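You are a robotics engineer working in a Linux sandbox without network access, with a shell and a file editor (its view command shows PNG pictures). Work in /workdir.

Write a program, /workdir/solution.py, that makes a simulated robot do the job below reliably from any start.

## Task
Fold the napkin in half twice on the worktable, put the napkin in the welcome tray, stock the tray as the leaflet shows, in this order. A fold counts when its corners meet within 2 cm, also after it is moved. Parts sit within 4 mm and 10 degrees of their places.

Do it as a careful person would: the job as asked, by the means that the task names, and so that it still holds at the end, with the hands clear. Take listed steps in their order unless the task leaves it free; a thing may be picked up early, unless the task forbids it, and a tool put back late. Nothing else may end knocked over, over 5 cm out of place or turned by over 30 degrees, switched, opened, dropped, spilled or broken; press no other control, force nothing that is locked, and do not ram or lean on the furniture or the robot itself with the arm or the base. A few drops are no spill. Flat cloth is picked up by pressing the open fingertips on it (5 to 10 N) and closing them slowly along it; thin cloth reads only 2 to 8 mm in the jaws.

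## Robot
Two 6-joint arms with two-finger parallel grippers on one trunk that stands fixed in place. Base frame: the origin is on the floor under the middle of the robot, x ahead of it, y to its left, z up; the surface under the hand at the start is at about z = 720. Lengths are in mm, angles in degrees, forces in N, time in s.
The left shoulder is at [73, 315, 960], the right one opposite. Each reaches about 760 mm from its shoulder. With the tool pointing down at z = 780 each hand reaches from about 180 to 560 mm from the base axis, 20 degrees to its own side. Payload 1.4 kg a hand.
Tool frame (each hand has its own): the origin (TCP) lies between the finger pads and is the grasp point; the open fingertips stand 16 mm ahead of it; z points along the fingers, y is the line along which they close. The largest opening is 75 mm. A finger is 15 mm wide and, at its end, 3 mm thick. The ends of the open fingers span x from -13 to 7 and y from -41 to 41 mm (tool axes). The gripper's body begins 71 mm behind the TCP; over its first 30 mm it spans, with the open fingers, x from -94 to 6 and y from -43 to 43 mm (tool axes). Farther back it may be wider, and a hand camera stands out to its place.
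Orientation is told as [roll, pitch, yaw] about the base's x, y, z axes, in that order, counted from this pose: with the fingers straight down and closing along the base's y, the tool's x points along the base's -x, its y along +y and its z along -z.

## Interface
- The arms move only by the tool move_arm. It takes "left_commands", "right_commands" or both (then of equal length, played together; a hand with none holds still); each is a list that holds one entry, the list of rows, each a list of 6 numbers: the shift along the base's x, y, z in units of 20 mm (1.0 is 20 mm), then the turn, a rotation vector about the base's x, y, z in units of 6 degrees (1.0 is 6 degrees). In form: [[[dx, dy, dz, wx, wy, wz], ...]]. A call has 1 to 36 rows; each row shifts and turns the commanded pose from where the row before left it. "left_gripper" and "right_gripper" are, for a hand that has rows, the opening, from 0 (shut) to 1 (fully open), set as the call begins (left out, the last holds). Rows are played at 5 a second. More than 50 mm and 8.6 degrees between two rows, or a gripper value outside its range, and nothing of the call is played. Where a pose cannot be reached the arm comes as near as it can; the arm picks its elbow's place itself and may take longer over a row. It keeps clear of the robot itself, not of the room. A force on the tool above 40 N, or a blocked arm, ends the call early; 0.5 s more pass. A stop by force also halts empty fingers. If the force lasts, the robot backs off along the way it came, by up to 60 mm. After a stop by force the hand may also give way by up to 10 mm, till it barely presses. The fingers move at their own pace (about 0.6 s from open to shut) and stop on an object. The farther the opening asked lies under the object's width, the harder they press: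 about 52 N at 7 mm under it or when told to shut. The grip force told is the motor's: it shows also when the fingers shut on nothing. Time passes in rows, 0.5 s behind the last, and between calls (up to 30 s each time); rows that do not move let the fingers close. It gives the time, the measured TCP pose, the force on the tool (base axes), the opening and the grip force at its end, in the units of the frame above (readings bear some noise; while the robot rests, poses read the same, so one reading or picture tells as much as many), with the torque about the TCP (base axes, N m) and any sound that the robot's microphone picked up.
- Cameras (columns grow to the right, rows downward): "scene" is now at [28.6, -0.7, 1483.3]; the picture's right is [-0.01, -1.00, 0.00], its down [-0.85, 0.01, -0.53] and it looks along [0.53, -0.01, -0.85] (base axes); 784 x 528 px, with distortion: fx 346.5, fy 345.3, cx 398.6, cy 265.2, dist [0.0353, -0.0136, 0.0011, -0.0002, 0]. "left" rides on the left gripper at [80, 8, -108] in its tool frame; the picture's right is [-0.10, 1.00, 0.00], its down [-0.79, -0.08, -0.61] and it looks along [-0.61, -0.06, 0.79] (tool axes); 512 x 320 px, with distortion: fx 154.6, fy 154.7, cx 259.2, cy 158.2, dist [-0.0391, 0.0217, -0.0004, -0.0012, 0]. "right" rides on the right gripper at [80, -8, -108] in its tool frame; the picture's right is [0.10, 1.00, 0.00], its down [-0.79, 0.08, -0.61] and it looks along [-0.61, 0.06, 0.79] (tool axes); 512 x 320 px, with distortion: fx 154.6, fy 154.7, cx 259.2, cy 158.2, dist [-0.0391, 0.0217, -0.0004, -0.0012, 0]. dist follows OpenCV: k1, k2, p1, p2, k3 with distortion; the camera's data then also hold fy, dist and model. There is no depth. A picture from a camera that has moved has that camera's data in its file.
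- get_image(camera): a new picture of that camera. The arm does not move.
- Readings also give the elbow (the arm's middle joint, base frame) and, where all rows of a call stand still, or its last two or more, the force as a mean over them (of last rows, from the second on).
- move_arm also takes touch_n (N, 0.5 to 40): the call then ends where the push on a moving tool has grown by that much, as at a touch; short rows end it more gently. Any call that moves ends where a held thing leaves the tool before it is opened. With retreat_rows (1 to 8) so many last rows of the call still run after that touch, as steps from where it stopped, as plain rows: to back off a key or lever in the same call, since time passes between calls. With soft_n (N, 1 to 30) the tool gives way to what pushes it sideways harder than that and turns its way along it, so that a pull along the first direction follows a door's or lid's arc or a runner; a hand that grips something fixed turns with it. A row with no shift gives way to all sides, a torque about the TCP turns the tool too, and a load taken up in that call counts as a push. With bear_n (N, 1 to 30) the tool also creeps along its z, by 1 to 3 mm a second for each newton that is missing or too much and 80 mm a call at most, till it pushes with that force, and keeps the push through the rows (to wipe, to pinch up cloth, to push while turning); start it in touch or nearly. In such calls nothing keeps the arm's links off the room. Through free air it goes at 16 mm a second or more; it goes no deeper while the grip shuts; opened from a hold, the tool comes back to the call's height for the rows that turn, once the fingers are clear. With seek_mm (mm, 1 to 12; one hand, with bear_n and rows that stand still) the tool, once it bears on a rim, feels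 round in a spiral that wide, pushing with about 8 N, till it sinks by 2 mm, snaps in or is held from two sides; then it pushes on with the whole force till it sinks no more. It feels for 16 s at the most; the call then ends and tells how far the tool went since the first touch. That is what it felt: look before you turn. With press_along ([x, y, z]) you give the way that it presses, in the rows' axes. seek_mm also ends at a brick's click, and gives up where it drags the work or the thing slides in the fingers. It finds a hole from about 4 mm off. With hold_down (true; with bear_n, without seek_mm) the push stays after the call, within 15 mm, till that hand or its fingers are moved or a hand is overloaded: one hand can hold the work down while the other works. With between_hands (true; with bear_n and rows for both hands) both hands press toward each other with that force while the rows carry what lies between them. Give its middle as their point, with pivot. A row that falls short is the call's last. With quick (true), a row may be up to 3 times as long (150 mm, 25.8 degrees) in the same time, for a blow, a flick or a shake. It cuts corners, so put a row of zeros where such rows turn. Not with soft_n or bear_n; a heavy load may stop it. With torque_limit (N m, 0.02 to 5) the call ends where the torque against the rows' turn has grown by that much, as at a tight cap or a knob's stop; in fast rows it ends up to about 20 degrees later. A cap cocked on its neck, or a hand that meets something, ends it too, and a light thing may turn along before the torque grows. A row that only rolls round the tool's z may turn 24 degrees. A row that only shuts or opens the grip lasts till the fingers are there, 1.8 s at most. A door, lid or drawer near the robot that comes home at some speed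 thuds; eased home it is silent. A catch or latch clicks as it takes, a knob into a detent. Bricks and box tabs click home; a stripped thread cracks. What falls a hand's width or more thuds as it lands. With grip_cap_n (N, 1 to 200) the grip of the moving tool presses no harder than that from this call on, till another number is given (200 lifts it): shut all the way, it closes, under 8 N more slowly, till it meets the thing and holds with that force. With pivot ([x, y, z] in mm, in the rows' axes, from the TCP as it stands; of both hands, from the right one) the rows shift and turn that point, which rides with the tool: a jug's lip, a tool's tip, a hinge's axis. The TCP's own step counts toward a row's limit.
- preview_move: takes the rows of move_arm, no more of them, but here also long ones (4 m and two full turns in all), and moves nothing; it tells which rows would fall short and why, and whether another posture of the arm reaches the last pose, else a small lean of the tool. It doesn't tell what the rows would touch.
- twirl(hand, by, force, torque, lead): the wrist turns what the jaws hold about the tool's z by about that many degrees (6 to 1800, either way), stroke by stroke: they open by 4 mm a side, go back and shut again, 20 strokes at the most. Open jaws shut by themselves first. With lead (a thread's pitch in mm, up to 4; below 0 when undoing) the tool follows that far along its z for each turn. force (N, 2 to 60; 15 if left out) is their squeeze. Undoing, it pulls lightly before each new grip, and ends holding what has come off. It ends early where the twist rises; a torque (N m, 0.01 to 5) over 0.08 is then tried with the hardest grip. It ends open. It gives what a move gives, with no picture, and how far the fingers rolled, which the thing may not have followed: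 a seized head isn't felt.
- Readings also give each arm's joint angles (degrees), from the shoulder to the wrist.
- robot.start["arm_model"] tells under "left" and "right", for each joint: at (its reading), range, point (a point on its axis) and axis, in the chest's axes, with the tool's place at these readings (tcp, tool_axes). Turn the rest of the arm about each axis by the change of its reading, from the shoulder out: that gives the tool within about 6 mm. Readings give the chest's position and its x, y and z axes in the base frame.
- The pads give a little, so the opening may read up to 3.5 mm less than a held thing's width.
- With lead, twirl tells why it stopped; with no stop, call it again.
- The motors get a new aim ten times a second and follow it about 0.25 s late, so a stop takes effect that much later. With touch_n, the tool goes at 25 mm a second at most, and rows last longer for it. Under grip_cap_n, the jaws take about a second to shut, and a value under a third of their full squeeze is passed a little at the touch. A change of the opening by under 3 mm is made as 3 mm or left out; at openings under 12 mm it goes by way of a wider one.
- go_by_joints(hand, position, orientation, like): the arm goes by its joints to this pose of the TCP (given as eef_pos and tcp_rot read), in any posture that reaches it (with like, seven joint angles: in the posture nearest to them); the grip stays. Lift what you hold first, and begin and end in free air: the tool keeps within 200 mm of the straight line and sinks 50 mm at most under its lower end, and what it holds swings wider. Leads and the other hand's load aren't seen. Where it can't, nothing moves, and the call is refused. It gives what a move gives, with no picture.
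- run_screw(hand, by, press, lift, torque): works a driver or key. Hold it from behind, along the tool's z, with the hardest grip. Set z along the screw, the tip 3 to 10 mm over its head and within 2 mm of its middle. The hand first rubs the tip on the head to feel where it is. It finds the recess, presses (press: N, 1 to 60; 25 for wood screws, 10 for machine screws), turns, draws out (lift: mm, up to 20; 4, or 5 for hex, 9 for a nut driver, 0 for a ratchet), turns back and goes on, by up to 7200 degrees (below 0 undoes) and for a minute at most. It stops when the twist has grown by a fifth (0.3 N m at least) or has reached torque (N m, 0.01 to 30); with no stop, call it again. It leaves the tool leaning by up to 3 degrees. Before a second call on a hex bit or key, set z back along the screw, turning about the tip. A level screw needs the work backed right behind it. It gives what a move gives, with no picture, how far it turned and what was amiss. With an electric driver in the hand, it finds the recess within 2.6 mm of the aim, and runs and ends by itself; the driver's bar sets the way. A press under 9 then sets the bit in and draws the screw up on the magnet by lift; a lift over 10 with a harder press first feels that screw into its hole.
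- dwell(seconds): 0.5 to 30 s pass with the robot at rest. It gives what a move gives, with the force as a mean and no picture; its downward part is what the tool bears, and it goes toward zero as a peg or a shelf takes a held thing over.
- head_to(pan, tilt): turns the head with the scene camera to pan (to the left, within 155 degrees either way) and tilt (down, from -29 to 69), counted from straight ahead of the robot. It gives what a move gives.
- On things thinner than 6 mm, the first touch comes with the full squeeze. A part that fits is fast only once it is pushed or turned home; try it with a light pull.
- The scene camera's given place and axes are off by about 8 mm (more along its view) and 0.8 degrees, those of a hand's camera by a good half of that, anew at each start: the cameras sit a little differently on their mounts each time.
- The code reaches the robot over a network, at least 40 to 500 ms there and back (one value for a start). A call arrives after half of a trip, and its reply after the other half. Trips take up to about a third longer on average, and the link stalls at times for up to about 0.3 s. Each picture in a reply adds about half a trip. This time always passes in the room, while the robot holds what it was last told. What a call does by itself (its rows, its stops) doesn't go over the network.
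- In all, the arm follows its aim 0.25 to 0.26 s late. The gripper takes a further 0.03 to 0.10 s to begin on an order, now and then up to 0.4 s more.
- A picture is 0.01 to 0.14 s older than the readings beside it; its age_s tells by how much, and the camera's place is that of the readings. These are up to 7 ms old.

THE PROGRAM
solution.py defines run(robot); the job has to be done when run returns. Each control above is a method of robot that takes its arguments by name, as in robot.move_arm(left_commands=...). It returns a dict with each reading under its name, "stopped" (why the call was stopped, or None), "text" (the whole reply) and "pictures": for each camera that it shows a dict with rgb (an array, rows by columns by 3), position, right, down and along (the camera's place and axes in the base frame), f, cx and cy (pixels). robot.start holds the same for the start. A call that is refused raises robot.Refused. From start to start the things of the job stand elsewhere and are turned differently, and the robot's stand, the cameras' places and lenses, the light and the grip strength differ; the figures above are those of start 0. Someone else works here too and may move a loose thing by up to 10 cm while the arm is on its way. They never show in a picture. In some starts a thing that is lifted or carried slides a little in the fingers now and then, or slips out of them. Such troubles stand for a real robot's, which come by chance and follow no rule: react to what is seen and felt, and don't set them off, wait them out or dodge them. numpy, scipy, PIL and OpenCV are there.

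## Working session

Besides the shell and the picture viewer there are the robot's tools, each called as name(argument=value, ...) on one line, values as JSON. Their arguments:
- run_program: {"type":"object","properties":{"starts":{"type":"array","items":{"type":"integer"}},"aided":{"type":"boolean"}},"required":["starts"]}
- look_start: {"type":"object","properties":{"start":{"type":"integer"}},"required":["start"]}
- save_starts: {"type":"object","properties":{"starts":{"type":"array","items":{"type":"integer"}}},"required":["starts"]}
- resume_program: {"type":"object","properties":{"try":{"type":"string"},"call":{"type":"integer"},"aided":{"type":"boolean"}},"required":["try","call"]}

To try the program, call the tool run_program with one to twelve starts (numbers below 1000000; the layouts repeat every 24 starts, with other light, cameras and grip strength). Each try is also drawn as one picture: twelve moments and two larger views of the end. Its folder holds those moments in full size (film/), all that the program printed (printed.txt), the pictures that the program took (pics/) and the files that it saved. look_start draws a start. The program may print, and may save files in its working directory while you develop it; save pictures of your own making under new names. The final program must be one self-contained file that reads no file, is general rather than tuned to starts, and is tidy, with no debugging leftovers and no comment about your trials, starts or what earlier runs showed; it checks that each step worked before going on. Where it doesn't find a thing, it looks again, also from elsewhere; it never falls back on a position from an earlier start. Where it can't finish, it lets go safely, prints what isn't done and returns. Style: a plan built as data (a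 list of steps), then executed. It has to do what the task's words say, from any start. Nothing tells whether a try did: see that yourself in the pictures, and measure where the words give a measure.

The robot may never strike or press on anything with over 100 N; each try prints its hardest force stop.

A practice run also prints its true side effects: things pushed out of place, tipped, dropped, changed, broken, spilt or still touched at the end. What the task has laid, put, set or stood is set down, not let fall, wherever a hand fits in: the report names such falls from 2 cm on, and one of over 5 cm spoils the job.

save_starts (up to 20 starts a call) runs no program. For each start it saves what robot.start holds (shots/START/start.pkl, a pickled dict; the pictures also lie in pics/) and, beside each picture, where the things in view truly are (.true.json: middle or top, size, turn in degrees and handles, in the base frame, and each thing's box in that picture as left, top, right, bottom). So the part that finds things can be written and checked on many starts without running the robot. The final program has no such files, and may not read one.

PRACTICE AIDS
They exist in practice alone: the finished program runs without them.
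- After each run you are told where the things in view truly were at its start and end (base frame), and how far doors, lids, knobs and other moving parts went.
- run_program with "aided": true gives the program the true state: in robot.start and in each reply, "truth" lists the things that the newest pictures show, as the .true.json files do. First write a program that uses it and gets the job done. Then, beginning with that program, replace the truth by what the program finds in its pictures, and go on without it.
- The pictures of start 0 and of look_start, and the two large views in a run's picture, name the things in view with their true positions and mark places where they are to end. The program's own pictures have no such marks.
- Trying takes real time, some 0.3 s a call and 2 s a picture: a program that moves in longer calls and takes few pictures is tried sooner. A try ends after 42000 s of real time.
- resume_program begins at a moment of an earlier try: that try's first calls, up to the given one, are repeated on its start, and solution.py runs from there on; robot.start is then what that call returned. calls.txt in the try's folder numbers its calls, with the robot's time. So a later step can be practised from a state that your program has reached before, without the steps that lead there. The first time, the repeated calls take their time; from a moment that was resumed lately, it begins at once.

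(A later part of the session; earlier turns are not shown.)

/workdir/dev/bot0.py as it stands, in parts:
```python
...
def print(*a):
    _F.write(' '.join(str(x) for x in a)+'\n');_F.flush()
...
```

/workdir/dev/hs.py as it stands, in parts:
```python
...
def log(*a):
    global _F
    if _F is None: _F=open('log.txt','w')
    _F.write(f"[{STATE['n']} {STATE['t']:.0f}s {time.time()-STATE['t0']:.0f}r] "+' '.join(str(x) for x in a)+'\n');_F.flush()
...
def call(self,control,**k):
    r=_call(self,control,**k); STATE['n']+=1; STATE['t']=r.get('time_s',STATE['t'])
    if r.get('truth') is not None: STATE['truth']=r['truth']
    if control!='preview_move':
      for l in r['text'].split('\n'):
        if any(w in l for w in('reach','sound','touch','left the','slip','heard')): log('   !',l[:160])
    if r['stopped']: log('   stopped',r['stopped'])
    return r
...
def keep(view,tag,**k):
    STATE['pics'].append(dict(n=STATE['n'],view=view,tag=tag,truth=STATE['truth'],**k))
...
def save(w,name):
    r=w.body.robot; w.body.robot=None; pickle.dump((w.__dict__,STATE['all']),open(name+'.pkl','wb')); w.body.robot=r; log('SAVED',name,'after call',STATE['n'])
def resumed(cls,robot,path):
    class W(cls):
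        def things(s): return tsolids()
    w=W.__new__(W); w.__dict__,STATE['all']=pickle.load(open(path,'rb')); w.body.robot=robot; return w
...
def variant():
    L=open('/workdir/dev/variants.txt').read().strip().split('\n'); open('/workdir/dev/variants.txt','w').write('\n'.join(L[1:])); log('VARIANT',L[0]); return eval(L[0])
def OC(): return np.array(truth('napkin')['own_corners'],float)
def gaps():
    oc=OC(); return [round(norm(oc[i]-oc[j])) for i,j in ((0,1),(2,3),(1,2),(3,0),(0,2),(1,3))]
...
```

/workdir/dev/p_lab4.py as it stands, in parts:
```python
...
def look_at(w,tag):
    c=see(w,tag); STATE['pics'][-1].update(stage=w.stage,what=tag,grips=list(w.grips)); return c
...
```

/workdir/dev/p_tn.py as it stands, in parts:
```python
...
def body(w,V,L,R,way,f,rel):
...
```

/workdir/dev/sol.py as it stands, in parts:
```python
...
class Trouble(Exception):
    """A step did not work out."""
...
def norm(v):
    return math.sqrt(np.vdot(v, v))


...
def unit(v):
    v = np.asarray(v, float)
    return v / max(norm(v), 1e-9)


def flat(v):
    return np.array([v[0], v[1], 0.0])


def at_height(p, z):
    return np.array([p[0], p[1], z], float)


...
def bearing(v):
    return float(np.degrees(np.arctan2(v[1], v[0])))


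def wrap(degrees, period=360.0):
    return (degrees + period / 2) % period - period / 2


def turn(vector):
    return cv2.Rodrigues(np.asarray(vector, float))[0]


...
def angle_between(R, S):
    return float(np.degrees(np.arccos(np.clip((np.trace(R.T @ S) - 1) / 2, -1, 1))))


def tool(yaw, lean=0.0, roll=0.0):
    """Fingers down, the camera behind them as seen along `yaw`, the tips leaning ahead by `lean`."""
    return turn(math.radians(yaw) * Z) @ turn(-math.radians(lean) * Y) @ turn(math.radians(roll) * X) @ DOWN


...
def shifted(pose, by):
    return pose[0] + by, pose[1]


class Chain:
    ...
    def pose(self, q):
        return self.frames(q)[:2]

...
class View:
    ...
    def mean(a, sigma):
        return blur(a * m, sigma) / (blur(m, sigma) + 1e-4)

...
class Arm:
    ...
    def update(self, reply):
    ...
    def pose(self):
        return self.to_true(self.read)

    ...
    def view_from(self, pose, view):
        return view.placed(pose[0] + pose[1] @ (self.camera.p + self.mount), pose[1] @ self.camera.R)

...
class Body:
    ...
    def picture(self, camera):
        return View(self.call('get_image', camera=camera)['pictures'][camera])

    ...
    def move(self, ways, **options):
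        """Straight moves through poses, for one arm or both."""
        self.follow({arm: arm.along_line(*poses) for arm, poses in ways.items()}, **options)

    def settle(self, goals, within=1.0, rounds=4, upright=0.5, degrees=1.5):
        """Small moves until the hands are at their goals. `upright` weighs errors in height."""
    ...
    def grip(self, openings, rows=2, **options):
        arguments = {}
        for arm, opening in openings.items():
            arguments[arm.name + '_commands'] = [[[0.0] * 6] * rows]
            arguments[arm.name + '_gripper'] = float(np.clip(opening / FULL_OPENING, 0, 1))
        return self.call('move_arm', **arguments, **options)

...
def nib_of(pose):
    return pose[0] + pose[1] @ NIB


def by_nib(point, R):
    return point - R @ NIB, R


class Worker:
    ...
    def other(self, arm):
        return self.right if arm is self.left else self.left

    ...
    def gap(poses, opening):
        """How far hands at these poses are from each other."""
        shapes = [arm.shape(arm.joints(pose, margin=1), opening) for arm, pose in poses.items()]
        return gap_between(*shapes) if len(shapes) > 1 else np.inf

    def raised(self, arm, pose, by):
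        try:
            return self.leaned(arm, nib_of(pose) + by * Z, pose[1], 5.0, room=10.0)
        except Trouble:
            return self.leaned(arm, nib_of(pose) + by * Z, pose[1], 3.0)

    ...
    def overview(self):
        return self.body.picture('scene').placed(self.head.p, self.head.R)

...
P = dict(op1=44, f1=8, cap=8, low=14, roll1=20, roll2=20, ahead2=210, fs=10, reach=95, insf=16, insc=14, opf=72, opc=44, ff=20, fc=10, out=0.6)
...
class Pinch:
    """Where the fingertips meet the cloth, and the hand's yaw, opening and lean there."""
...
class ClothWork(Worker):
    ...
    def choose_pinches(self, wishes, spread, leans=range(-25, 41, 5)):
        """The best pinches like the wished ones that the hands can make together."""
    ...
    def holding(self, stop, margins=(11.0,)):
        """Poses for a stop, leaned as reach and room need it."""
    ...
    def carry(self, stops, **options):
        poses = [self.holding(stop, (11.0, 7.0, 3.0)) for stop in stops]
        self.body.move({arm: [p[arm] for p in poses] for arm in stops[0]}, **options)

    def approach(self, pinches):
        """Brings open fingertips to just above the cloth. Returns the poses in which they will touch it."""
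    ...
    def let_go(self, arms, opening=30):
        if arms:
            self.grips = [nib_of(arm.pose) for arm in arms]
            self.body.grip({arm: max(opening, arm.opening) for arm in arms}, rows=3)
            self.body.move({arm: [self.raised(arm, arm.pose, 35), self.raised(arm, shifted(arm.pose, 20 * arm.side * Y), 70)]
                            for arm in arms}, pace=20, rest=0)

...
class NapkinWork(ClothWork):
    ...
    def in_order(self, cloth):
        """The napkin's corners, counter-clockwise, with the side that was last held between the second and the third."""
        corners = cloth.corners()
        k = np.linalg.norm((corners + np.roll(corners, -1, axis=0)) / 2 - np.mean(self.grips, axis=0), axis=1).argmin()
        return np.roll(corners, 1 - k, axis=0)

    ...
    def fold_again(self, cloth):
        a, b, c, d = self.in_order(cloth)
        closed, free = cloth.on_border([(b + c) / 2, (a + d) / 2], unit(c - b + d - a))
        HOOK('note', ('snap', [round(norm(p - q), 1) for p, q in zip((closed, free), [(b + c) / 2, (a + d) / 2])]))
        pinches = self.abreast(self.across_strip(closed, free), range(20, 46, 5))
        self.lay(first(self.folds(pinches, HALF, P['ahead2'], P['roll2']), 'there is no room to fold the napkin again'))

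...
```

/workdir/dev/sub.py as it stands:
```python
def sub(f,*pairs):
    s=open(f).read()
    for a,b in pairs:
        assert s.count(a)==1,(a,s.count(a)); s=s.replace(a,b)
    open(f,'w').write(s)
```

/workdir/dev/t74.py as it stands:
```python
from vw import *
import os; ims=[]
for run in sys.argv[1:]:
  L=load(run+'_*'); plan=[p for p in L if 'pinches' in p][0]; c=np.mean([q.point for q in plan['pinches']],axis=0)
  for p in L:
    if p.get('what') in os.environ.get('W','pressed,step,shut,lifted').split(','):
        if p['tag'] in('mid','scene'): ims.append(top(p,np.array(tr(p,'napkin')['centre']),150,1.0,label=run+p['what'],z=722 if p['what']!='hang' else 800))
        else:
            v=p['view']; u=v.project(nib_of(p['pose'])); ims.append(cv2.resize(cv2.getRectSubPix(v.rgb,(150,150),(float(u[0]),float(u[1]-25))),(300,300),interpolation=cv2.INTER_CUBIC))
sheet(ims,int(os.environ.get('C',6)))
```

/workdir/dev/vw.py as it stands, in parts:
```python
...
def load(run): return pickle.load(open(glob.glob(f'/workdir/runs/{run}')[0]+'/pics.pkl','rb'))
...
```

resume_program(try="074_start720", call=92, aided=true)

```text
start 720: the program ran to its end; ended at 276 s after 39 calls; force stops 1, the hardest at 41 N; side effects: none; picture: runs/075_start720/film.png
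truly, at the start (base frame, mm): napkin middle [457.0, 40.0, 742.0], its own corners [[462.0, 38.0, 720.0], [503.0, -40.0, 725.0], [401.0, 6.0, 721.0], [464.0, 132.0, 721.0]], 20% lying open; worktable top [660.0, -5.0, 720.0], turned -90.0 degrees; welcome tray top [536.0, -276.0, 726.0], turned 166.0 degrees; welcome tray middle [521.0, -337.0, 734.0], turned 166.0 degrees; schnapps flask middle [333.0, 363.0, 790.0], turned -149.0 degrees; cranberry jam jar middle [661.0, 262.0, 740.0], turned -86.0 degrees; apricot jam jar middle [267.0, 301.0, 740.0], turned 87.0 degrees; little honey jar middle [602.0, 360.0, 753.0], turned -122.0 degrees; pewter cup middle [539.0, 404.0, 751.0], turned 52.0 degrees; pewter cup middle [424.0, 365.0, 751.0], turned -92.0 degrees; souvenir cow bell middle [422.0, 285.0, 757.0], turned -92.0 degrees; wooden heart middle [410.0, 481.0, 730.0], turned 179.0 degrees; pantry board middle [463.0, 324.0, 724.0], turned -92.0 degrees
truly, at the end (base frame, mm): napkin middle [388.0, 47.0, 727.0], its own corners [[309.0, -40.0, 721.0], [345.0, -20.0, 721.0], [319.0, -4.0, 724.0], [327.0, -10.0, 722.0]], 27% lying open; worktable top [660.0, -5.0, 720.0], turned -90.0 degrees; welcome tray top [536.0, -276.0, 726.0], turned 166.0 degrees; welcome tray middle [521.0, -337.0, 734.0], turned 166.0 degrees; schnapps flask middle [333.0, 363.0, 790.0], turned -149.0 degrees; cranberry jam jar middle [661.0, 262.0, 740.0], turned -86.0 degrees; apricot jam jar middle [267.0, 301.0, 740.0], turned 87.0 degrees; little honey jar middle [602.0, 360.0, 753.0], turned -122.0 degrees; pewter cup middle [539.0, 404.0, 751.0], turned 52.0 degrees; pewter cup middle [424.0, 365.0, 751.0], turned -92.0 degrees; souvenir cow bell middle [422.0, 285.0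, 757.0], turned -92.0 degrees; wooden heart middle [410.0, 481.0, 730.0], turned 179.0 degrees
```

```bash
cd /workdir/dev; grep -vE "look|NAP|grip" ../runs/075_*/log.txt | sed -E 's/ +/ /g' | cut -c1-260; W=lifted,hang,far,down,fold2 python t74.py 075
```

```text
[0 0s 591r] VARIANT dict(pkl='074_start720/half92.pkl',ang=60)
[2 220s 593r] SEE swivel area 0.49 sides [289. 138. 294. 140.] true 0.5 [13, 3, 288, 296, 298, 286] [1. 3. 3. 1.]
[2 220s 593r] PLAN [(array([367., 147., 720.]), -75, 45, 44), (array([339., 49., 720.]), 45, 45, 50)] held [3 2] [[-24.0, -10.0, 1.0], [-26.0, -10.0, 3.0]] pair2 [-12. -3. 2.]
[10 236s 615r] pressed 43.9 [ 0.9 1.2 -2.7] 49.8 [ -9.8 -6.6 -10.1]
[11 237s 621r] stopped stopped in row 1 (right hand): the force on the tool passed its limit at 41 N (the readings are from after the stop); the commanded pose is now the measured one
[12 239s 630r] shut 1.7 [ 2.2 -2.6 0.2] 1.3 [-1.6 -4.2 0.7]
[14 241s 644r] MID lifted [[-5, -7, -8], [-4, -6, -6]] [[168, -160, 3], [181, -159, 1]] [1.7, 1.3] nib [413.1 141.5 834.5]
[21 249s 688r] MID hang [[-6, -4, -3], [-5, -2, -3]] [[36, 32, 52], [-27, 5, 31]] [1.7, 1.3] nib [ 204. -51.6 1034.1]
[25 256s 721r] MID far [[-6, -5, 0], [-5, -3, 1]] [[-165, 36, 2], [-205, 22, 1]] [1.7, 1.3] nib [504.8 -51.5 839.6]
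[27 256s 723r] shift [16.9 50.2 0. ]
[32 265s 763r] MID down [[-6, -6, 1], [-5, -4, 1]] [[7, -17, 1], [-29, -37, 1]] [1.7, 1.3] nib [338.2 -2.8 727.8]
[39 276s 782r] SEE fold2 area 0.28 sides [150. 165. 147. 153.] true 0.27 [41, 10, 31, 35, 37, 21] [1. 1. 4. 2.]
[39 276s 782r] RES 41 [[-16, -22, 1], [20, -2, 1], [-6, 14, 4], [2, 8, 2]]
```

View /workdir/dev/a.png

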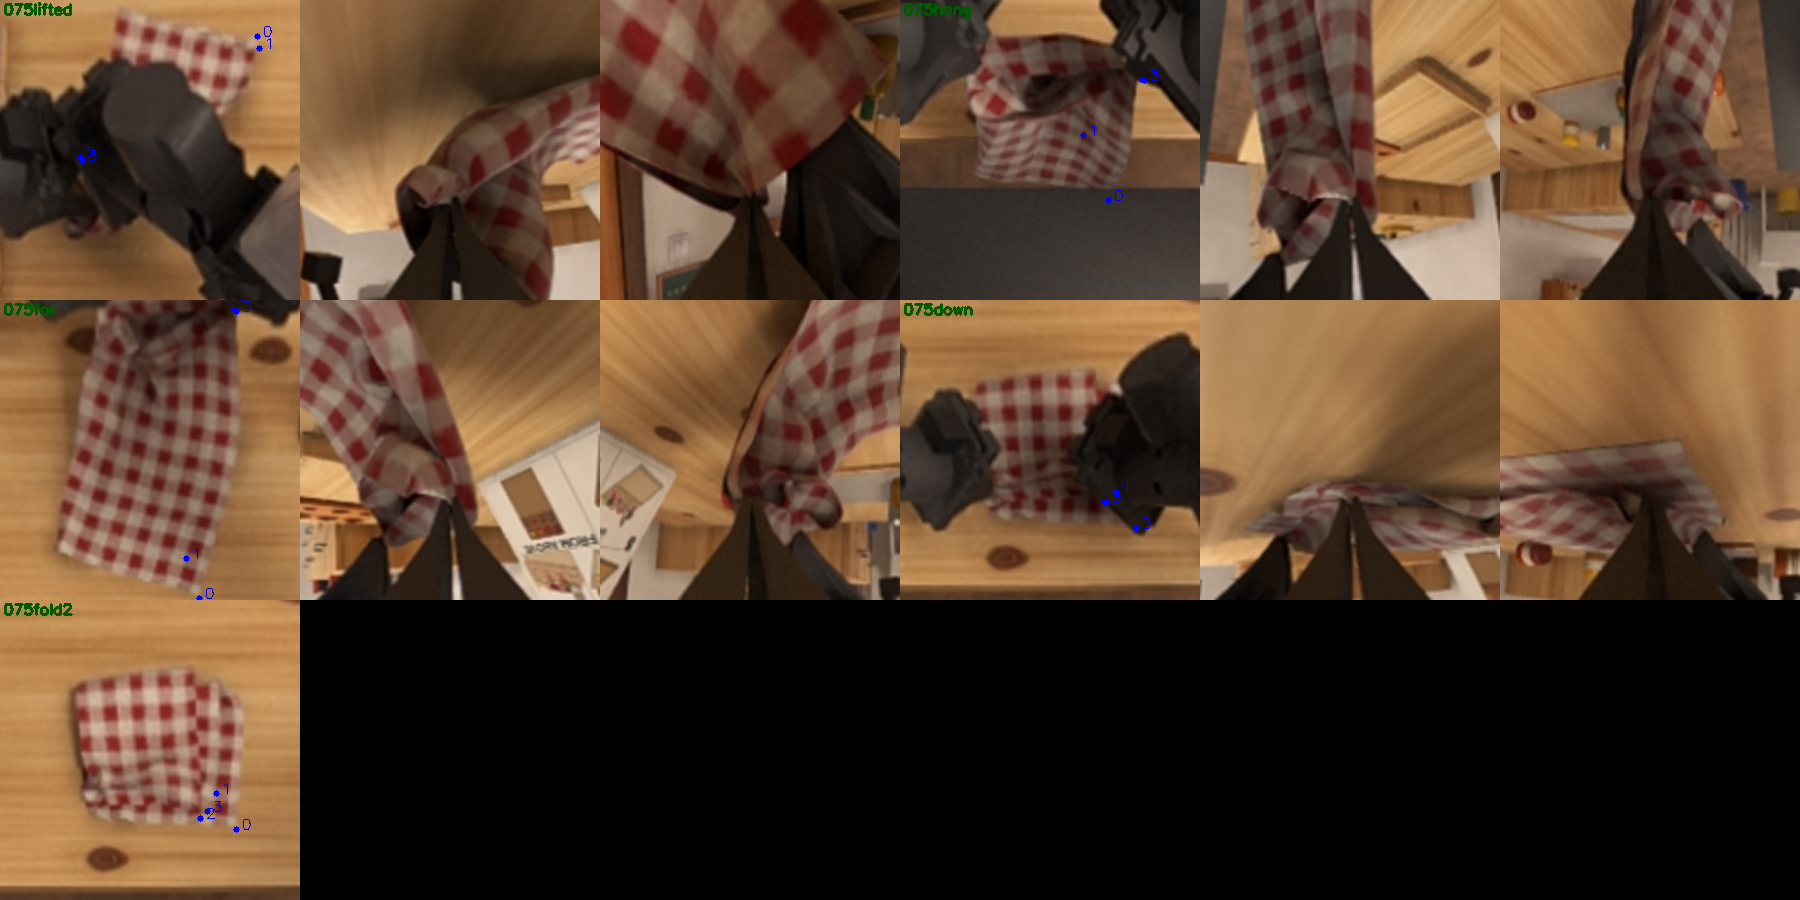

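```bash
cd /workdir/dev; cat > p_f3.py <<'EOF'
import sys; sys.path.insert(0,'/workdir/dev')
from hs import *
from p_lab4 import look_at,closeups
class Enough(Exception): pass
def pinch(w,V,pinches,lift=25.):
    poses=w.approach(pinches); H=max(pinches,key=lambda a:pinches[a].press); C=w.other(H)
    Q=pinches; ac=unit(Q[C].point-Q[H].point); al=np.cross(ac,Z); al*=np.sign(al[0]); A=np.array([al,ac,Z]); o=Q[H].point; O0=(OC()-o)@A.T
    order=sorted(range(4),key=lambda k:(O0[k,0]>0,k not in V['top']))
    def mid(tag):
        w.overview(); STATE['pics'][-1].update(tag='mid',what=tag); D=((OC()-o)@A.T-O0)[order].round().astype(int)
        log('MID',tag,'near T,B',D[0].tolist(),D[1].tolist(),'far T,B',D[2].tolist(),D[3].tolist(),'H',H.opening,(A@(nib_of(H.pose)-o)).round(),'F',H.force[2],'C',C.opening,(A@(nib_of(C.pose)-Q[C].point)).round())
        keep(H.view_from(H.pose,w.body.picture(H.name)),H.name,what=tag,pose=H.pose,opening=H.opening)
    push=lambda a:-Q[a].press*(Z+P['out']*flat(poses[a][1][:,2]))
    def press(arms): w.body.move({a:[shifted(poses[a],-2*Z)] for a in arms},pace=8,rest=3,push={a:push(a) for a in arms},pressing=True)
    def shut(arms,to=0):
        for _ in range(2):
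            if not w.body.grip({a:to for a in arms},rows=int(4+max(a.opening-to for a in arms)/V.get('rate',6)),grip_cap_n=V.get('cap',60))['stopped']: break
    seq=V.get('seq','both')
    if seq=='both': press([H,C]); mid('pressed'); shut([H,C])
    if seq=='closed': press([H,C]); shut([C]); mid('first'); shut([H])
    if seq=='hem': press([H,C]); shut([H]); mid('first'); shut([C])
    if seq=='tent': press([C]); shut([C]); w.body.move({C:[shifted(poses[C],V['h']*Z)]},pace=10); mid('first'); press([H]); shut([H])
    if seq=='steps':
        press([H,C])
        for k in np.linspace(1,0,V['n']+1)[1:]: w.body.grip({a:k*Q[a].opening for a in Q},rows=2 if k else 6,grip_cap_n=60)
    mid('shut'); w.body.move({a:[w.raised(a,p,lift)] for a,p in poses.items()},pace=15)
    if V.get('until'): mid('lifted'); raise Enough
@guarded
def run(robot):
    V=variant(); P.update(V.get('P',{})); w=resumed(NapkinWork,robot,'/workdir/runs/'+V['pkl']); w.body.call('dwell',seconds=.5); w.stage=2
    def hook(tag,a=None):
        if tag=='plan': STATE['pics'][-1].update(poses=[p.pose for p in a.values()],pinches=list(a.values()))
        if tag=='hang': w.overview(); STATE['pics'][-1].update(tag='mid',what=tag); oc=OC(); log('MID hang',(oc-oc.mean(0)).round().astype(int).tolist())
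    sol.HOOK=hook; w.pinch=lambda p:pinch(w,V,p)
    if V.get('until'): w.let_go=w.sink=lambda *a:None
    c=look_at(w,'swivel')
    try: w.fold_again(c)
    except Enough: return
    c=look_at(w,'fold2'); oc=OC(); log('RES',max(gaps()),(oc-at_height(oc.mean(0),720)).round().astype(int).tolist())
EOF
cp p_f3.py ../solution.py; B="pkl='074_start720/half92.pkl',top=(1,2),until=1"; cat > variants.txt <<EOF
dict($B)
dict($B,cap=7,rate=3)
dict($B,P=dict(opf=44,ff=22))
dict($B,P=dict(insf=7))
dict($B,seq='closed')
dict($B,seq='tent',h=8)
EOF
cat > res.sh <<'EOF'
for r in "$@"; do grep -hE "VARIANT|MID|RES|stopped|Trouble|Error" /workdir/runs/${r}_*/log.txt | sed -E "s/ +/ /g; s/pkl='[^']*',//; s/^\[[0-9]+ [0-9]+s ([0-9]+r)\]/\1/" | cut -c1-190; done
EOF
```

```text
(no output)
```

resume_program(try="074_start720", call=92, aided=true)

```text
start 720: the program ran to its end; ended at 249 s after 19 calls; force stops 0; side effects: welcome napkin is still touched; picture: runs/076_start720/film.png
truly, at the start (base frame, mm): napkin middle [457.0, 40.0, 742.0], its own corners [[462.0, 38.0, 720.0], [503.0, -40.0, 725.0], [401.0, 6.0, 721.0], [464.0, 132.0, 721.0]], 20% lying open; worktable top [660.0, -5.0, 720.0], turned -90.0 degrees; welcome tray top [536.0, -276.0, 726.0], turned 166.0 degrees; welcome tray middle [521.0, -337.0, 734.0], turned 166.0 degrees; schnapps flask middle [333.0, 363.0, 790.0], turned -149.0 degrees; cranberry jam jar middle [661.0, 262.0, 740.0], turned -86.0 degrees; apricot jam jar middle [267.0, 301.0, 740.0], turned 87.0 degrees; little honey jar middle [602.0, 360.0, 753.0], turned -122.0 degrees; pewter cup middle [539.0, 404.0, 751.0], turned 52.0 degrees; pewter cup middle [424.0, 365.0, 751.0], turned -92.0 degrees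; souvenir cow bell middle [422.0, 285.0, 757.0], turned -92.0 degrees; wooden heart middle [410.0, 481.0, 730.0], turned 179.0 degrees; pantry board middle [463.0, 324.0, 724.0], turned -92.0 degrees
truly, at the end (base frame, mm): napkin middle [472.0, 59.0, 729.0], its own corners [[554.0, -47.0, 721.0], [537.0, -45.0, 722.0], [346.0, 18.0, 723.0], [347.0, 19.0, 721.0]], 41% lying open; worktable top [660.0, -5.0, 720.0], turned -90.0 degrees; welcome tray top [536.0, -276.0, 726.0], turned 166.0 degrees; welcome tray middle [521.0, -337.0, 734.0], turned 166.0 degrees; schnapps flask middle [333.0, 363.0, 790.0], turned -149.0 degrees; cranberry jam jar middle [661.0, 262.0, 740.0], turned -86.0 degrees; apricot jam jar middle [267.0, 301.0, 740.0], turned 87.0 degrees; little honey jar middle [602.0, 360.0, 753.0], turned -122.0 degrees; pewter cup middle [424.0, 365.0, 751.0], turned -92.0 degrees; souvenir cow bell middle [422.0, 285.0, 757.0], turned -92.0 degrees; pantry board middle [463.0, 324.0, 724.0], turned -92.0 degrees; welcome tray leaflet middle [821.0, -29.0, 853.0], turned -92.0 degrees
```

```bash
cd /workdir/dev; bash res.sh 076
```

```text
1r VARIANT dict(top=(1,2),until=1)
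35r MID pressed near T,B [1, -1, 0] [1, -1, 0] far T,B [0, 1, 0] [0, 0, 0] H 72.6 [-1. -5. -6.] F 24.0 C 43.9 [ 1. 3. -3.]
90r MID shut near T,B [39, -11, 0] [37, -11, 0] far T,B [-34, -6, 0] [-31, -10, 0] H 7.6 [ 0. -2. -6.] F 24.1 C 1.7 [-0. 4. -3.]
106r MID lifted near T,B [38, -11, 0] [36, -10, 0] far T,B [-49, -22, -1] [-43, -25, 0] H 2.6 [ 1. -1. 25.] F -2.4 C 1.7 [ 1. -5. 24.]
```

```bash
cd /workdir/runs; for r in 720 722 730 745 747 761; do grep -A14 "PLAN 2" 074_start$r/log.txt | grep -E "PLAN|pressed|shut" | sed -E 's/ +/ /g; s/array//g; s/sq [0-9.]+ //g; s/^\[[^]]*\]//' | cut -c1-170 | sed "s/^/$r /"; done | head -30; cd ../dev; W=pressed,shut,lifted python t74.py 076
```

```text
720  PLAN 2 0 0 [(([491., 120., 720.]), -107, 35, 44), (([459., 15., 720.]), 73, 35, 72)]
720  pressed l open 43.9 off [ 0. 2.3 -2.7] F [ 1.5 -1.9 11.7] r open 72.3 off [-5. -3.9 -5.9] F [-3.9 -0.1 26.2]
720  shut l open 2.0 off [-0.6 3.1 -3.1] F [-0.5 0.2 12. ] r open 6.6 off [ 1.1 -2.6 -5.9] F [-3.7 -1. 24.3]
722  PLAN 2 0 0 [(([461., 93., 720.]), -68, 40, 72), (([502., -9., 720.]), 112, 30, 44)]
722  pressed l open 71.6 off [-2.3 3.4 -3.2] F [-5.5 -0.2 25.9] r open 43.9 off [-1.7 -3. -0.1] F [-5.5 -1.7 13.5]
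722  shut l open 4.3 off [ 7.8 5.8 -3.6] F [-1.5 -0.4 22.5] r open 6.5 off [ 0.2 -1.9 0.1] F [-4.7 -1. 13.7]
730  PLAN 2 0 0 [(([462., 36., 720.]), -59, 35, 72), (([519., -60., 720.]), 121, 35, 44)]
730  pressed l open 71.6 off [-4.1 3.1 -4.4] F [-3.5 1.1 28. ] r open 43.9 off [-1.5 -1. -5.9] F [-1.2 1.1 10.2]
730  shut l open 2.5 off [ 4.6 2.9 -4.6] F [-3.5 1.9 24.6] r open 2.1 off [-1.7 -2.7 -6.2] F [ 1.3 1.2 11.8]
745  PLAN 2 0 0 [(([443., -19., 720.]), -73, 40, 60), (([ 475., -126., 720.]), 107, 30, 44)]
745  pressed l open 60.0 off [-3. 5.6 -7.4] F [-1.6 0.4 27.4] r open 44.5 off [ 3. -2. 0.2] F [-4.6 0.5 12.3]
745  shut l open 10.3 off [ 0. 3.9 -5.9] F [-0.9 0.8 24.5] r open 1.9 off [ 3.5 -2.8 0.5] F [-1.6 0.2 12.1]
745  PLAN 2 0 0 [(([448., -18., 720.]), -76, 40, 60), (([ 474., -125., 720.]), 104, 30, 44)]
745  pressed l open 59.3 off [-1.5 6. -4.8] F [-5.1 1. 25.5] r open 43.7 off [ 2.1 -1.8 0.9] F [ 3.1 1.8 16.2]
745  shut l open 3.0 off [ 6.2 6.3 -5.5] F [-0.5 0.4 23.7] r open 2.3 off [ 1.7 -1.7 0.9] F [-2. 1.1 13.7]
747  PLAN 2 0 0 [(([448., -16., 720.]), -78, 35, 60), (([ 472., -124., 720.]), 102, 35, 44)]
747  pressed l open 59.5 off [-4.7 6.8 -7. ] F [-4.8 0.3 26.3] r open 43.9 off [ 1.9 -3.8 -0.9] F [ 1.7 0.4 13.9]
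747  shut l open 10.2 off [ 0.3 5.2 -5.9] F [-2.6 -0.1 24.8] r open 2.0 off [-1. -4.3 -1.2] F [-0.5 -0.3 14.5]
747  PLAN 2 0 0 [(([456., -30., 720.]), -80, 35, 60), (([ 475., -139., 720.]), 100, 35, 44)]
747  pressed l open 59.5 off [-3.7 5. -6.1] F [-3.7 -0.5 27. ] r open 43.9 off [ 1.9 -2.3 -0.6] F [-2.9 0.1 12. ]
747  shut l open 8.2 off [ 3.1 4.5 -6.2] F [-1. 0.1 26. ] r open 3.1 off [ 1.5 -2.3 -0.7] F [-2.9 0.9 13. ]
761  PLAN 2 0 0 [(([459., 171., 720.]), -118, 20, 44), (([406., 72., 720.]), 62, 45, 60)]
761  pressed l open 43.8 off [-1.3 2. -0.7] F [-2. -0.2 12.4] r open 60.1 off [-3.5 -3.9 -8.5] F [-4.7 -1.2 27. ]
761  shut l open 3.6 off [ 2.6 1.9 -0.7] F [-3.7 0.3 13.3] r open 9.0 off [ 4.7 -1.6 -5. ] F [-2.1 -1. 24.4]
```

View /workdir/dev/a.png

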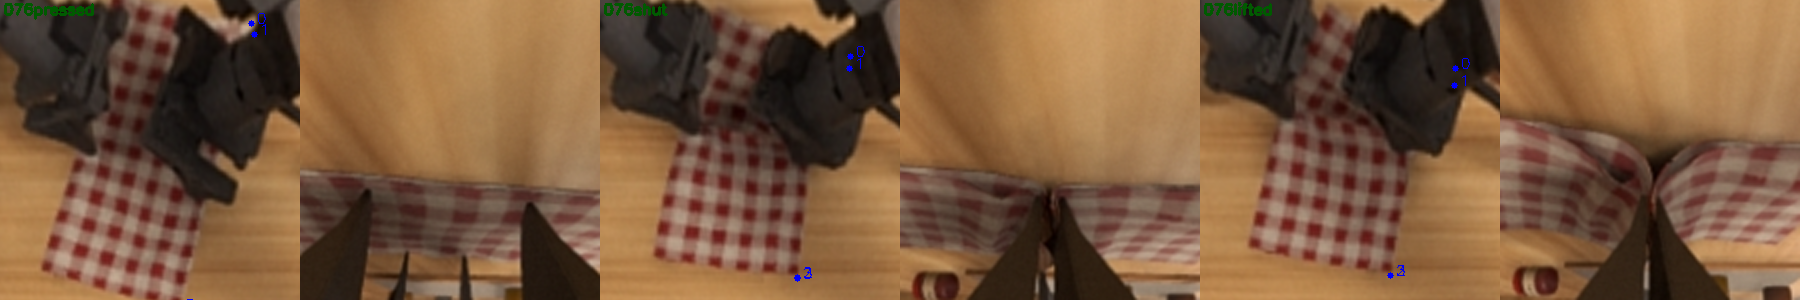

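```bash
cd /workdir/dev; python - <<'EOF'
from sub import sub
sub('p_f3.py',("    def mid(tag):\n","""    def state(tag):
        r=w.body.last; y=H.pose[1][:,1]; y=y*np.sign(y@al); T=np.array(r[H.name+'_ft_torque'])
        log('MID  ',tag,'far tip up by',round(72*y[2],1),'torque',round(T@np.cross(al,Z),2),'F',A@H.force,'at',A@(nib_of(H.pose)-o),'lag',np.degrees(H.lag),H.opening)
    state('hover')
    def mid(tag):
        state(tag)
        if tag=='pressed': return
"""),
("    push=lambda a:-Q[a].press*(Z+P['out']*flat(poses[a][1][:,2]))","    push=lambda a:-Q[a].press*(Z+P['out']*flat(poses[a][1][:,2]))+(a is H)*V.get('fx',0)*al\n    poses[H]=by_nib(nib_of(poses[H]),turn(np.radians(V.get('roll',0))*np.cross(al,Z))@poses[H][1])"),
("    mid('shut'); w.body.move","    mid('shut')\n    if V.get('until')==1: raise Enough\n    w.body.move"))
sub('hs.py',("STATE['n']+=1;","STATE['n']+=1; self.last=r if 'left_eef_pos' in r else getattr(self,'last',None);"))
EOF
sed -i "s/    r=w.body.robot; w.body.robot=None;/    r=w.body.robot; w.body.robot=w.body.last=None;/" hs.py
cp p_f3.py ../solution.py; B="pkl='074_start722/half89.pkl',top=(2,3),until=1"; cat > variants.txt <<EOF
dict($B)
dict($B,P=dict(ff=27))
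dict($B,roll=2)
dict($B,fx=-5)
EOF
```

```text
(no output)
```

resume_program(try="074_start722", call=89, aided=true)

```text
start 722: the program ran to its end; ended at 273 s after 13 calls; force stops 0; side effects: welcome napkin is still touched; picture: runs/077_start722/film.png
truly, at the start (base frame, mm): napkin middle [507.0, 90.0, 742.0], its own corners [[512.0, 88.0, 720.0], [553.0, 10.0, 725.0], [451.0, 56.0, 721.0], [514.0, 182.0, 721.0]], 20% lying open; worktable top [710.0, 45.0, 720.0], turned -90.0 degrees; welcome tray top [589.0, -256.0, 726.0], turned 158.0 degrees; welcome tray middle [565.0, -314.0, 734.0], turned 158.0 degrees; schnapps flask middle [622.0, 447.0, 790.0], turned -78.0 degrees; cranberry jam jar middle [638.0, 369.0, 753.0], turned -78.0 degrees; apricot jam jar middle [387.0, 305.0, 753.0], turned -1.0 degrees; little honey jar middle [565.0, 354.0, 753.0], turned -78.0 degrees; pewter cup middle [501.0, 464.0, 751.0], turned 85.0 degrees; pewter cup middle [429.0, 436.0, 751.0], turned -13.0 degrees; souvenir cow bell middle [446.0, 292.0, 757.0], turned 97.0 degrees; wooden heart middle [394.0, 359.0, 759.0], turned -172.0 degrees; pantry board middle [522.0, 386.0, 724.0], turned -78.0 degrees
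truly, at the end (base frame, mm): napkin middle [485.0, 48.0, 724.0], its own corners [[558.0, 161.0, 721.0], [355.0, 70.0, 723.0], [356.0, 78.0, 724.0], [559.0, 158.0, 724.0]], 41% lying open; worktable top [710.0, 45.0, 720.0], turned -90.0 degrees; welcome tray middle [565.0, -314.0, 734.0], turned 158.0 degrees; schnapps flask middle [622.0, 447.0, 790.0], turned -78.0 degrees; cranberry jam jar middle [638.0, 369.0, 753.0], turned -78.0 degrees; apricot jam jar middle [387.0, 305.0, 753.0], turned -1.0 degrees; little honey jar middle [565.0, 354.0, 753.0], turned -78.0 degrees; pewter cup middle [501.0, 464.0, 751.0], turned 85.0 degrees; pewter cup middle [429.0, 436.0, 751.0], turned -13.0 degrees; souvenir cow bell middle [446.0, 292.0, 757.0], turned 97.0 degrees; wooden heart middle [394.0, 359.0, 759.0], turned -172.0 degrees; pantry board middle [522.0, 386.0, 724.0], turned -78.0 degrees; welcome tray leaflet middle [830.0, 137.0, 853.0], turned -84.0 degrees
```

resume_program(try="074_start722", call=89, aided=true)

```text
start 722: the program ran to its end; ended at 273 s after 13 calls; force stops 0; side effects: welcome napkin is still touched; picture: runs/078_start722/film.png
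truly, at the start (base frame, mm): napkin middle [507.0, 90.0, 742.0], its own corners [[512.0, 88.0, 720.0], [553.0, 10.0, 725.0], [451.0, 56.0, 721.0], [514.0, 182.0, 721.0]], 20% lying open; worktable top [710.0, 45.0, 720.0], turned -90.0 degrees; welcome tray top [589.0, -256.0, 726.0], turned 158.0 degrees; welcome tray middle [565.0, -314.0, 734.0], turned 158.0 degrees; schnapps flask middle [622.0, 447.0, 790.0], turned -78.0 degrees; cranberry jam jar middle [638.0, 369.0, 753.0], turned -78.0 degrees; apricot jam jar middle [387.0, 305.0, 753.0], turned -1.0 degrees; little honey jar middle [565.0, 354.0, 753.0], turned -78.0 degrees; pewter cup middle [501.0, 464.0, 751.0], turned 85.0 degrees; pewter cup middle [429.0, 436.0, 751.0], turned -13.0 degrees; souvenir cow bell middle [446.0, 292.0, 757.0], turned 97.0 degrees; wooden heart middle [394.0, 359.0, 759.0], turned -172.0 degrees; pantry board middle [522.0, 386.0, 724.0], turned -78.0 degrees
truly, at the end (base frame, mm): napkin middle [484.0, 48.0, 724.0], its own corners [[558.0, 162.0, 721.0], [348.0, 63.0, 724.0], [355.0, 80.0, 725.0], [562.0, 159.0, 725.0]], 43% lying open; worktable top [710.0, 45.0, 720.0], turned -90.0 degrees; welcome tray middle [565.0, -314.0, 734.0], turned 158.0 degrees; schnapps flask middle [622.0, 447.0, 790.0], turned -78.0 degrees; cranberry jam jar middle [638.0, 369.0, 753.0], turned -78.0 degrees; apricot jam jar middle [387.0, 305.0, 753.0], turned -1.0 degrees; little honey jar middle [565.0, 354.0, 753.0], turned -78.0 degrees; pewter cup middle [501.0, 464.0, 751.0], turned 85.0 degrees; pewter cup middle [429.0, 436.0, 751.0], turned -13.0 degrees; souvenir cow bell middle [446.0, 292.0, 757.0], turned 97.0 degrees; wooden heart middle [394.0, 359.0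, 759.0], turned -172.0 degrees; pantry board middle [522.0, 386.0, 724.0], turned -78.0 degrees; welcome tray leaflet middle [830.0, 137.0, 853.0], turned -84.0 degrees
```

resume_program(try="074_start722", call=89, aided=true)

```text
start 722: the program ran to its end; ended at 270 s after 14 calls; force stops 0; side effects: welcome napkin is still touched; picture: runs/079_start722/film.png
truly, at the start (base frame, mm): napkin middle [507.0, 90.0, 742.0], its own corners [[512.0, 88.0, 720.0], [553.0, 10.0, 725.0], [451.0, 56.0, 721.0], [514.0, 182.0, 721.0]], 20% lying open; worktable top [710.0, 45.0, 720.0], turned -90.0 degrees; welcome tray top [589.0, -256.0, 726.0], turned 158.0 degrees; welcome tray middle [565.0, -314.0, 734.0], turned 158.0 degrees; schnapps flask middle [622.0, 447.0, 790.0], turned -78.0 degrees; cranberry jam jar middle [638.0, 369.0, 753.0], turned -78.0 degrees; apricot jam jar middle [387.0, 305.0, 753.0], turned -1.0 degrees; little honey jar middle [565.0, 354.0, 753.0], turned -78.0 degrees; pewter cup middle [501.0, 464.0, 751.0], turned 85.0 degrees; pewter cup middle [429.0, 436.0, 751.0], turned -13.0 degrees; souvenir cow bell middle [446.0, 292.0, 757.0], turned 97.0 degrees; wooden heart middle [394.0, 359.0, 759.0], turned -172.0 degrees; pantry board middle [522.0, 386.0, 724.0], turned -78.0 degrees
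truly, at the end (base frame, mm): napkin middle [480.0, 42.0, 723.0], its own corners [[551.0, 158.0, 721.0], [343.0, 52.0, 724.0], [349.0, 67.0, 725.0], [553.0, 155.0, 725.0]], 42% lying open; worktable top [710.0, 45.0, 720.0], turned -90.0 degrees; welcome tray middle [565.0, -314.0, 734.0], turned 158.0 degrees; schnapps flask middle [622.0, 447.0, 790.0], turned -78.0 degrees; cranberry jam jar middle [638.0, 369.0, 753.0], turned -78.0 degrees; apricot jam jar middle [387.0, 305.0, 753.0], turned -1.0 degrees; little honey jar middle [565.0, 354.0, 753.0], turned -78.0 degrees; pewter cup middle [501.0, 464.0, 751.0], turned 85.0 degrees; pewter cup middle [429.0, 436.0, 751.0], turned -13.0 degrees; souvenir cow bell middle [446.0, 292.0, 757.0], turned 97.0 degrees; wooden heart middle [394.0, 359.0, 759.0], turned -172.0 degrees; pantry board middle [522.0, 386.0, 724.0], turned -78.0 degrees; welcome tray leaflet middle [830.0, 137.0, 853.0], turned -84.0 degrees
```

resume_program(try="074_start722", call=89, aided=true)

```text
start 722: the program ran to its end; ended at 274 s after 14 calls; force stops 0; side effects: welcome napkin is still touched; picture: runs/080_start722/film.png
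truly, at the start (base frame, mm): napkin middle [507.0, 90.0, 742.0], its own corners [[512.0, 88.0, 720.0], [553.0, 10.0, 725.0], [451.0, 56.0, 721.0], [514.0, 182.0, 721.0]], 20% lying open; worktable top [710.0, 45.0, 720.0], turned -90.0 degrees; welcome tray top [589.0, -256.0, 726.0], turned 158.0 degrees; welcome tray middle [565.0, -314.0, 734.0], turned 158.0 degrees; schnapps flask middle [622.0, 447.0, 790.0], turned -78.0 degrees; cranberry jam jar middle [638.0, 369.0, 753.0], turned -78.0 degrees; apricot jam jar middle [387.0, 305.0, 753.0], turned -1.0 degrees; little honey jar middle [565.0, 354.0, 753.0], turned -78.0 degrees; pewter cup middle [501.0, 464.0, 751.0], turned 85.0 degrees; pewter cup middle [429.0, 436.0, 751.0], turned -13.0 degrees; souvenir cow bell middle [446.0, 292.0, 757.0], turned 97.0 degrees; wooden heart middle [394.0, 359.0, 759.0], turned -172.0 degrees; pantry board middle [522.0, 386.0, 724.0], turned -78.0 degrees
truly, at the end (base frame, mm): napkin middle [482.0, 44.0, 723.0], its own corners [[556.0, 158.0, 721.0], [346.0, 61.0, 724.0], [353.0, 77.0, 725.0], [557.0, 155.0, 724.0]], 42% lying open; worktable top [710.0, 45.0, 720.0], turned -90.0 degrees; welcome tray middle [565.0, -314.0, 734.0], turned 158.0 degrees; schnapps flask middle [622.0, 447.0, 790.0], turned -78.0 degrees; cranberry jam jar middle [638.0, 369.0, 753.0], turned -78.0 degrees; apricot jam jar middle [387.0, 305.0, 753.0], turned -1.0 degrees; little honey jar middle [565.0, 354.0, 753.0], turned -78.0 degrees; pewter cup middle [501.0, 464.0, 751.0], turned 85.0 degrees; pewter cup middle [429.0, 436.0, 751.0], turned -13.0 degrees; souvenir cow bell middle [446.0, 292.0, 757.0], turned 97.0 degrees; wooden heart middle [394.0, 359.0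, 759.0], turned -172.0 degrees; pantry board middle [522.0, 386.0, 724.0], turned -78.0 degrees; welcome tray leaflet middle [830.0, 137.0, 853.0], turned -84.0 degrees
```

```bash
cd /workdir/dev; bash res.sh 077 078 079 080
```

```text
716r VARIANT dict(top=(2,3),until=1)
740r MID hover far tip up by -0.1 torque 0.04 F [-0.4 -0.3 2.1] at [-0.3 0.1 12.9] lag [-0.6 1.3 1.1 -0.9 -0.5 0.4] 71.6
749r MID pressed far tip up by -2.0 torque 0.43 F [-5. -1.9 26.3] at [-1.4 -2.5 -1.7] lag [-1.3 8.1 4. 7.7 7.2 -0.7] 71.6
802r MID shut far tip up by -1.4 torque -0.06 F [-2.2 -0.5 24.4] at [ 2.6 0.1 -1.9] lag [-1.3 8.1 4. 7.7 7.2 -0.7] 7.2
806r MID shut near T,B [41, -5, 0] [41, -7, 0] far T,B [-33, -11, -1] [-30, -12, 0] H 7.2 [ 3. 0. -2.] F 24.4 C 1.8 [ 5. 1. -1.]
1r VARIANT dict(top=(2,3),until=1,P=dict(ff=27))
24r MID hover far tip up by -0.1 torque 0.01 F [-1.6 -2.2 1.5] at [ 0.3 -0.5 12.4] lag [-0.6 1.2 -0.1 1.1 0.4 -0.6] 71.6
37r MID pressed far tip up by -2.2 torque 0.31 F [-0.5 1. 30. ] at [-4.7 -7.9 -9.5] lag [-1.5 10. 5.4 14.2 9.1 -0.2] 71.6
118r MID shut far tip up by -1.1 torque 0.09 F [ 0.4 1.9 29.1] at [ 1.4 -8.3 -9.6] lag [-1.5 10. 5.4 14.2 9.1 -0.2] 2.9
123r MID shut near T,B [41, -7, 1] [32, -3, 1] far T,B [-30, -11, 0] [-29, -13, 0] H 2.9 [ 1. -8. -10.] F 29.1 C 1.8 [5. 3. 0.]
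1r VARIANT dict(top=(2,3),until=1,roll=2)
26r MID hover far tip up by 0.2 torque -0.04 F [-0.4 0.6 2.8] at [ 0.1 0.7 11.8] lag [-0.7 1.3 1.1 -0.3 -0.5 -0.9] 71.6
35r MID pressed far tip up by 0.2 torque -0.79 F [ 2.4 0.7 26. ] at [-5.6 -2.6 -3.4] lag [-0.7 8.5 4.7 10.7 7.4 -2.6] 71.6
83r MID shut far tip up by 2.3 torque 0.02 F [-1.9 -1.1 23.8] at [-4.1 1.1 -4. ] lag [-0.7 8.5 4.7 10.7 7.4 -2.6] 2.5
86r MID shut near T,B [30, 2, 1] [23, 5, 1] far T,B [-40, -11, 0] [-37, -12, 0] H 2.5 [-4. 1. -4.] F 23.8 C 1.8 [ 6. 4. -1.]
1r VARIANT dict(top=(2,3),until=1,fx=-5)
25r MID hover far tip up by 0.4 torque -0.03 F [-1. 1.2 1.1] at [-0.6 0.5 10.8] lag [-0.6 1.2 0.7 -0.2 0.8 -0.6] 71.6
41r MID pressed far tip up by -2.2 torque 0.34 F [ 0.2 -1.6 27.1] at [-7. -3.1 -7.4] lag [-0.5 8.2 4.3 11.5 4.9 -0.2] 71.6
128r MID shut far tip up by -1.6 torque 0.07 F [ 0.2 -0.7 25. ] at [-4.2 1.4 -4.6] lag [-0.5 8.2 4.3 11.5 4.9 -0.2] 6.5
133r MID shut near T,B [38, -5, 1] [29, -2, 1] far T,B [-36, -9, -1] [-33, -10, 0] H 6.5 [-4. 1. -5.] F 25.0 C 1.8 [4. 4. 1.]
```

```bash
cd /workdir/dev; cat > p_pt2.py <<'EOF'
import sys; sys.path.insert(0,'/workdir/dev')
from hs import *
from p_lab4 import look_at,closeups
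def plan(w,C,V):
    a,b,c,d=C; (hem,closed),(hem2,closed2)=sorted([(a,b),(d,c)],key=lambda e:e[0][0]+e[1][0])
    along=unit(hem2+closed2-hem-closed); across=unit(closed-hem); t=np.radians(V['ang']); tc=np.radians(V['angc'])
    u=np.cos(t)*along+np.sin(t)*across; v=np.cos(tc)*along-np.sin(tc)*across
    wishes=[Pinch(hem+V['ih'][0]*along+V['ih'][1]*across,bearing(u),V['oh'],press=V['fh']),Pinch(closed+V['ic'][0]*along-V['ic'][1]*across,bearing(v),V['oc'],press=V['fc'])]
    Q=w.choose_pinches(dict(zip(w.arms,sorted(wishes,key=lambda p:-p.point[1]))),0,range(20,51,5))
    if not Q: raise Trouble('no pinch')
    return Q,hem,along
def stops(w,Q,along,V,far=None):
    m=np.mean([p.point for p in Q.values()],axis=0); n=np.cross(Z,along)
    def stop(p,t):
        return {a:(p+q.point-m,tool(q.yaw+t*wrap(bearing(along)-a.side*V['end']-q.yaw),q.lean+t*(V['lean']-q.lean))) for a,q in Q.items()}
    back=m+(V['xh']-m[0])/along[0]*along
    if far is None: return [stop((m+back)/2+60*Z,0),stop(back+130*Z,0)]
    return [stop(far-along*d+z*Z,t) for d,z,t in ((150,125,.3),(90,100,.7),(35,50,1),(0,V['zl'],1))]
def page(w,c,V):
    Q,hem,along=plan(w,w.in_order(c),V); H=min(Q,key=lambda a:norm(Q[a].point-hem)); order=np.argsort(np.linalg.norm(OC()-hem,axis=1)); top,bot=order[:2],order[2:]
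    n=np.cross(Z,along)*-H.side; A=np.array([along,n,Z]); m=np.mean([p.point for p in Q.values()],axis=0)
    STATE['pics'][-1].update(poses=[p.pose for p in Q.values()],pinches=list(Q.values())); log('MID plan',[(round(p.yaw),p.lean) for p in Q.values()],'held',((OC()[top]-Q[H].point)@A.T).round().tolist(),'pair2',A@(OC()[bot[0]]-OC()[bot[1]]))
    def mid(tag,a=None):
        w.overview(); STATE['pics'][-1].update(tag='mid',what=tag); p=nib_of(H.pose)
        log('MID',tag,((OC()[top]-p)@A.T).round().astype(int).tolist(),((OC()[bot]-at_height(p,720))@A.T).round().astype(int).tolist(),[x.opening for x in Q],'nib',p)
        for x in Q: keep(x.view_from(x.pose,w.body.picture(x.name)),x.name,what=tag,pose=x.pose,opening=x.opening)
    sol.HOOK=lambda tag,a=None: log('MID',tag,*[f'{x.opening} {A@(nib_of(x.pose)-p.point)}' for x,p in Q.items()])
    w.pinch(Q,25); w.carry(stops(w,Q,along,V),pace=16,loaded=True); mid('hang')
    far=at_height(OC()[bot].mean(0),720)+V['off'][0]*along+V['off'][1]*n+m-Q[H].point
    S=stops(w,Q,along,V,far); w.carry(S,pace=14,loaded=True); w.body.settle(w.holding(S[-1],(7.,3.)),within=1.5,rounds=2); mid('down')
    w.let_go(list(Q),V['rel'])
D=dict(ang=60,angc=65,ih=(19,19),ic=(19,17),oh=50,oc=44,fh=16,fc=10,xh=260,end=115,lean=45,zl=9,off=(-6,6),rel=36)
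@guarded
def run(robot):
    V=dict(D); V.update(variant()); P.update(out=.35); P.update(V.get('P',{})); w=resumed(NapkinWork,robot,'/workdir/runs/'+V['pkl']); w.body.call('dwell',seconds=.5); w.stage=2
    c=look_at(w,'swivel'); page(w,c,V)
    c=look_at(w,'fold2'); oc=OC(); log('RES',max(gaps()),(oc-at_height(oc.mean(0),720)).round().astype(int).tolist())
EOF
cat > t81.py <<'EOF'
from vw import *
import hs,p_pt2,mock
from hs import STATE
hs.log=lambda *a:None
for run,call in [('074_start720',92),('074_start722',89),('074_start730',111)]:
    w=hs.resumed(NapkinWork,None,f'/workdir/runs/{run}/half{call}.pkl'); c=[p for p in load(run) if p['n']==call and 'cloth' in p][0]['cloth']
    for end in (90,105,120):
        V=dict(p_pt2.D,end=end)
        try:
            Q,hem,along=p_pt2.plan(w,w.in_order(c),V); m=np.mean([p.point for p in Q.values()],axis=0); far=m+((260-m[0])/along[0]+190)*along; o=[]
            for s in p_pt2.stops(w,Q,along,V)+p_pt2.stops(w,Q,along,V,far):
                try: h=w.holding(s,(11.,7.,3.)); o.append([round(angle_between(h[a][1],s[a][1])) for a in s]+[round(w.gap(h,5))])
                except Trouble: o.append('X')
            print(run,end,[(round(p.yaw),p.lean) for p in Q.values()],o)
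        except Trouble as e: print(run,e)
EOF
timeout 500 python t81.py 2>&1 | cut -c1-220
```

```text
074_start720 90 [(-80, 45), (45, 40)] ['X', [0, 5, 37], [0, 5, 42], [0, 0, 58], [5, 0, 64], [0, 0, 65]]
074_start720 105 [(-80, 45), (45, 40)] ['X', [0, 5, 37], [0, 5, 43], [0, 0, 61], [10, 0, 58], [10, 0, 58]]
074_start720 120 [(-80, 45), (45, 40)] ['X', [0, 5, 37], [0, 0, 54], [5, 0, 56], 'X', 'X']
074_start722 90 [(-37, 40), (89, 45)] ['X', [5, 0, 37], [10, 0, 33], [0, 0, 59], [0, 0, 65], 'X']
074_start722 105 [(-37, 40), (89, 45)] ['X', [5, 0, 37], [10, 0, 34], [0, 0, 61], [0, 0, 59], [0, 5, 61]]
074_start722 120 [(-37, 40), (89, 45)] ['X', [5, 0, 37], [10, 0, 36], [0, 70, 91], 'X', 'X']
074_start730 90 [(-31, 45), (94, 40)] ['X', [10, 0, 29], [15, 0, 25], [0, 0, 60], [0, 5, 68], [0, 0, 67]]
074_start730 105 [(-31, 45), (94, 40)] ['X', [10, 0, 29], [15, 0, 26], [0, 10, 66], 'X', 'X']
074_start730 120 [(-31, 45), (94, 40)] ['X', [10, 0, 29], [15, 0, 28], 'X', 'X', 'X']
```

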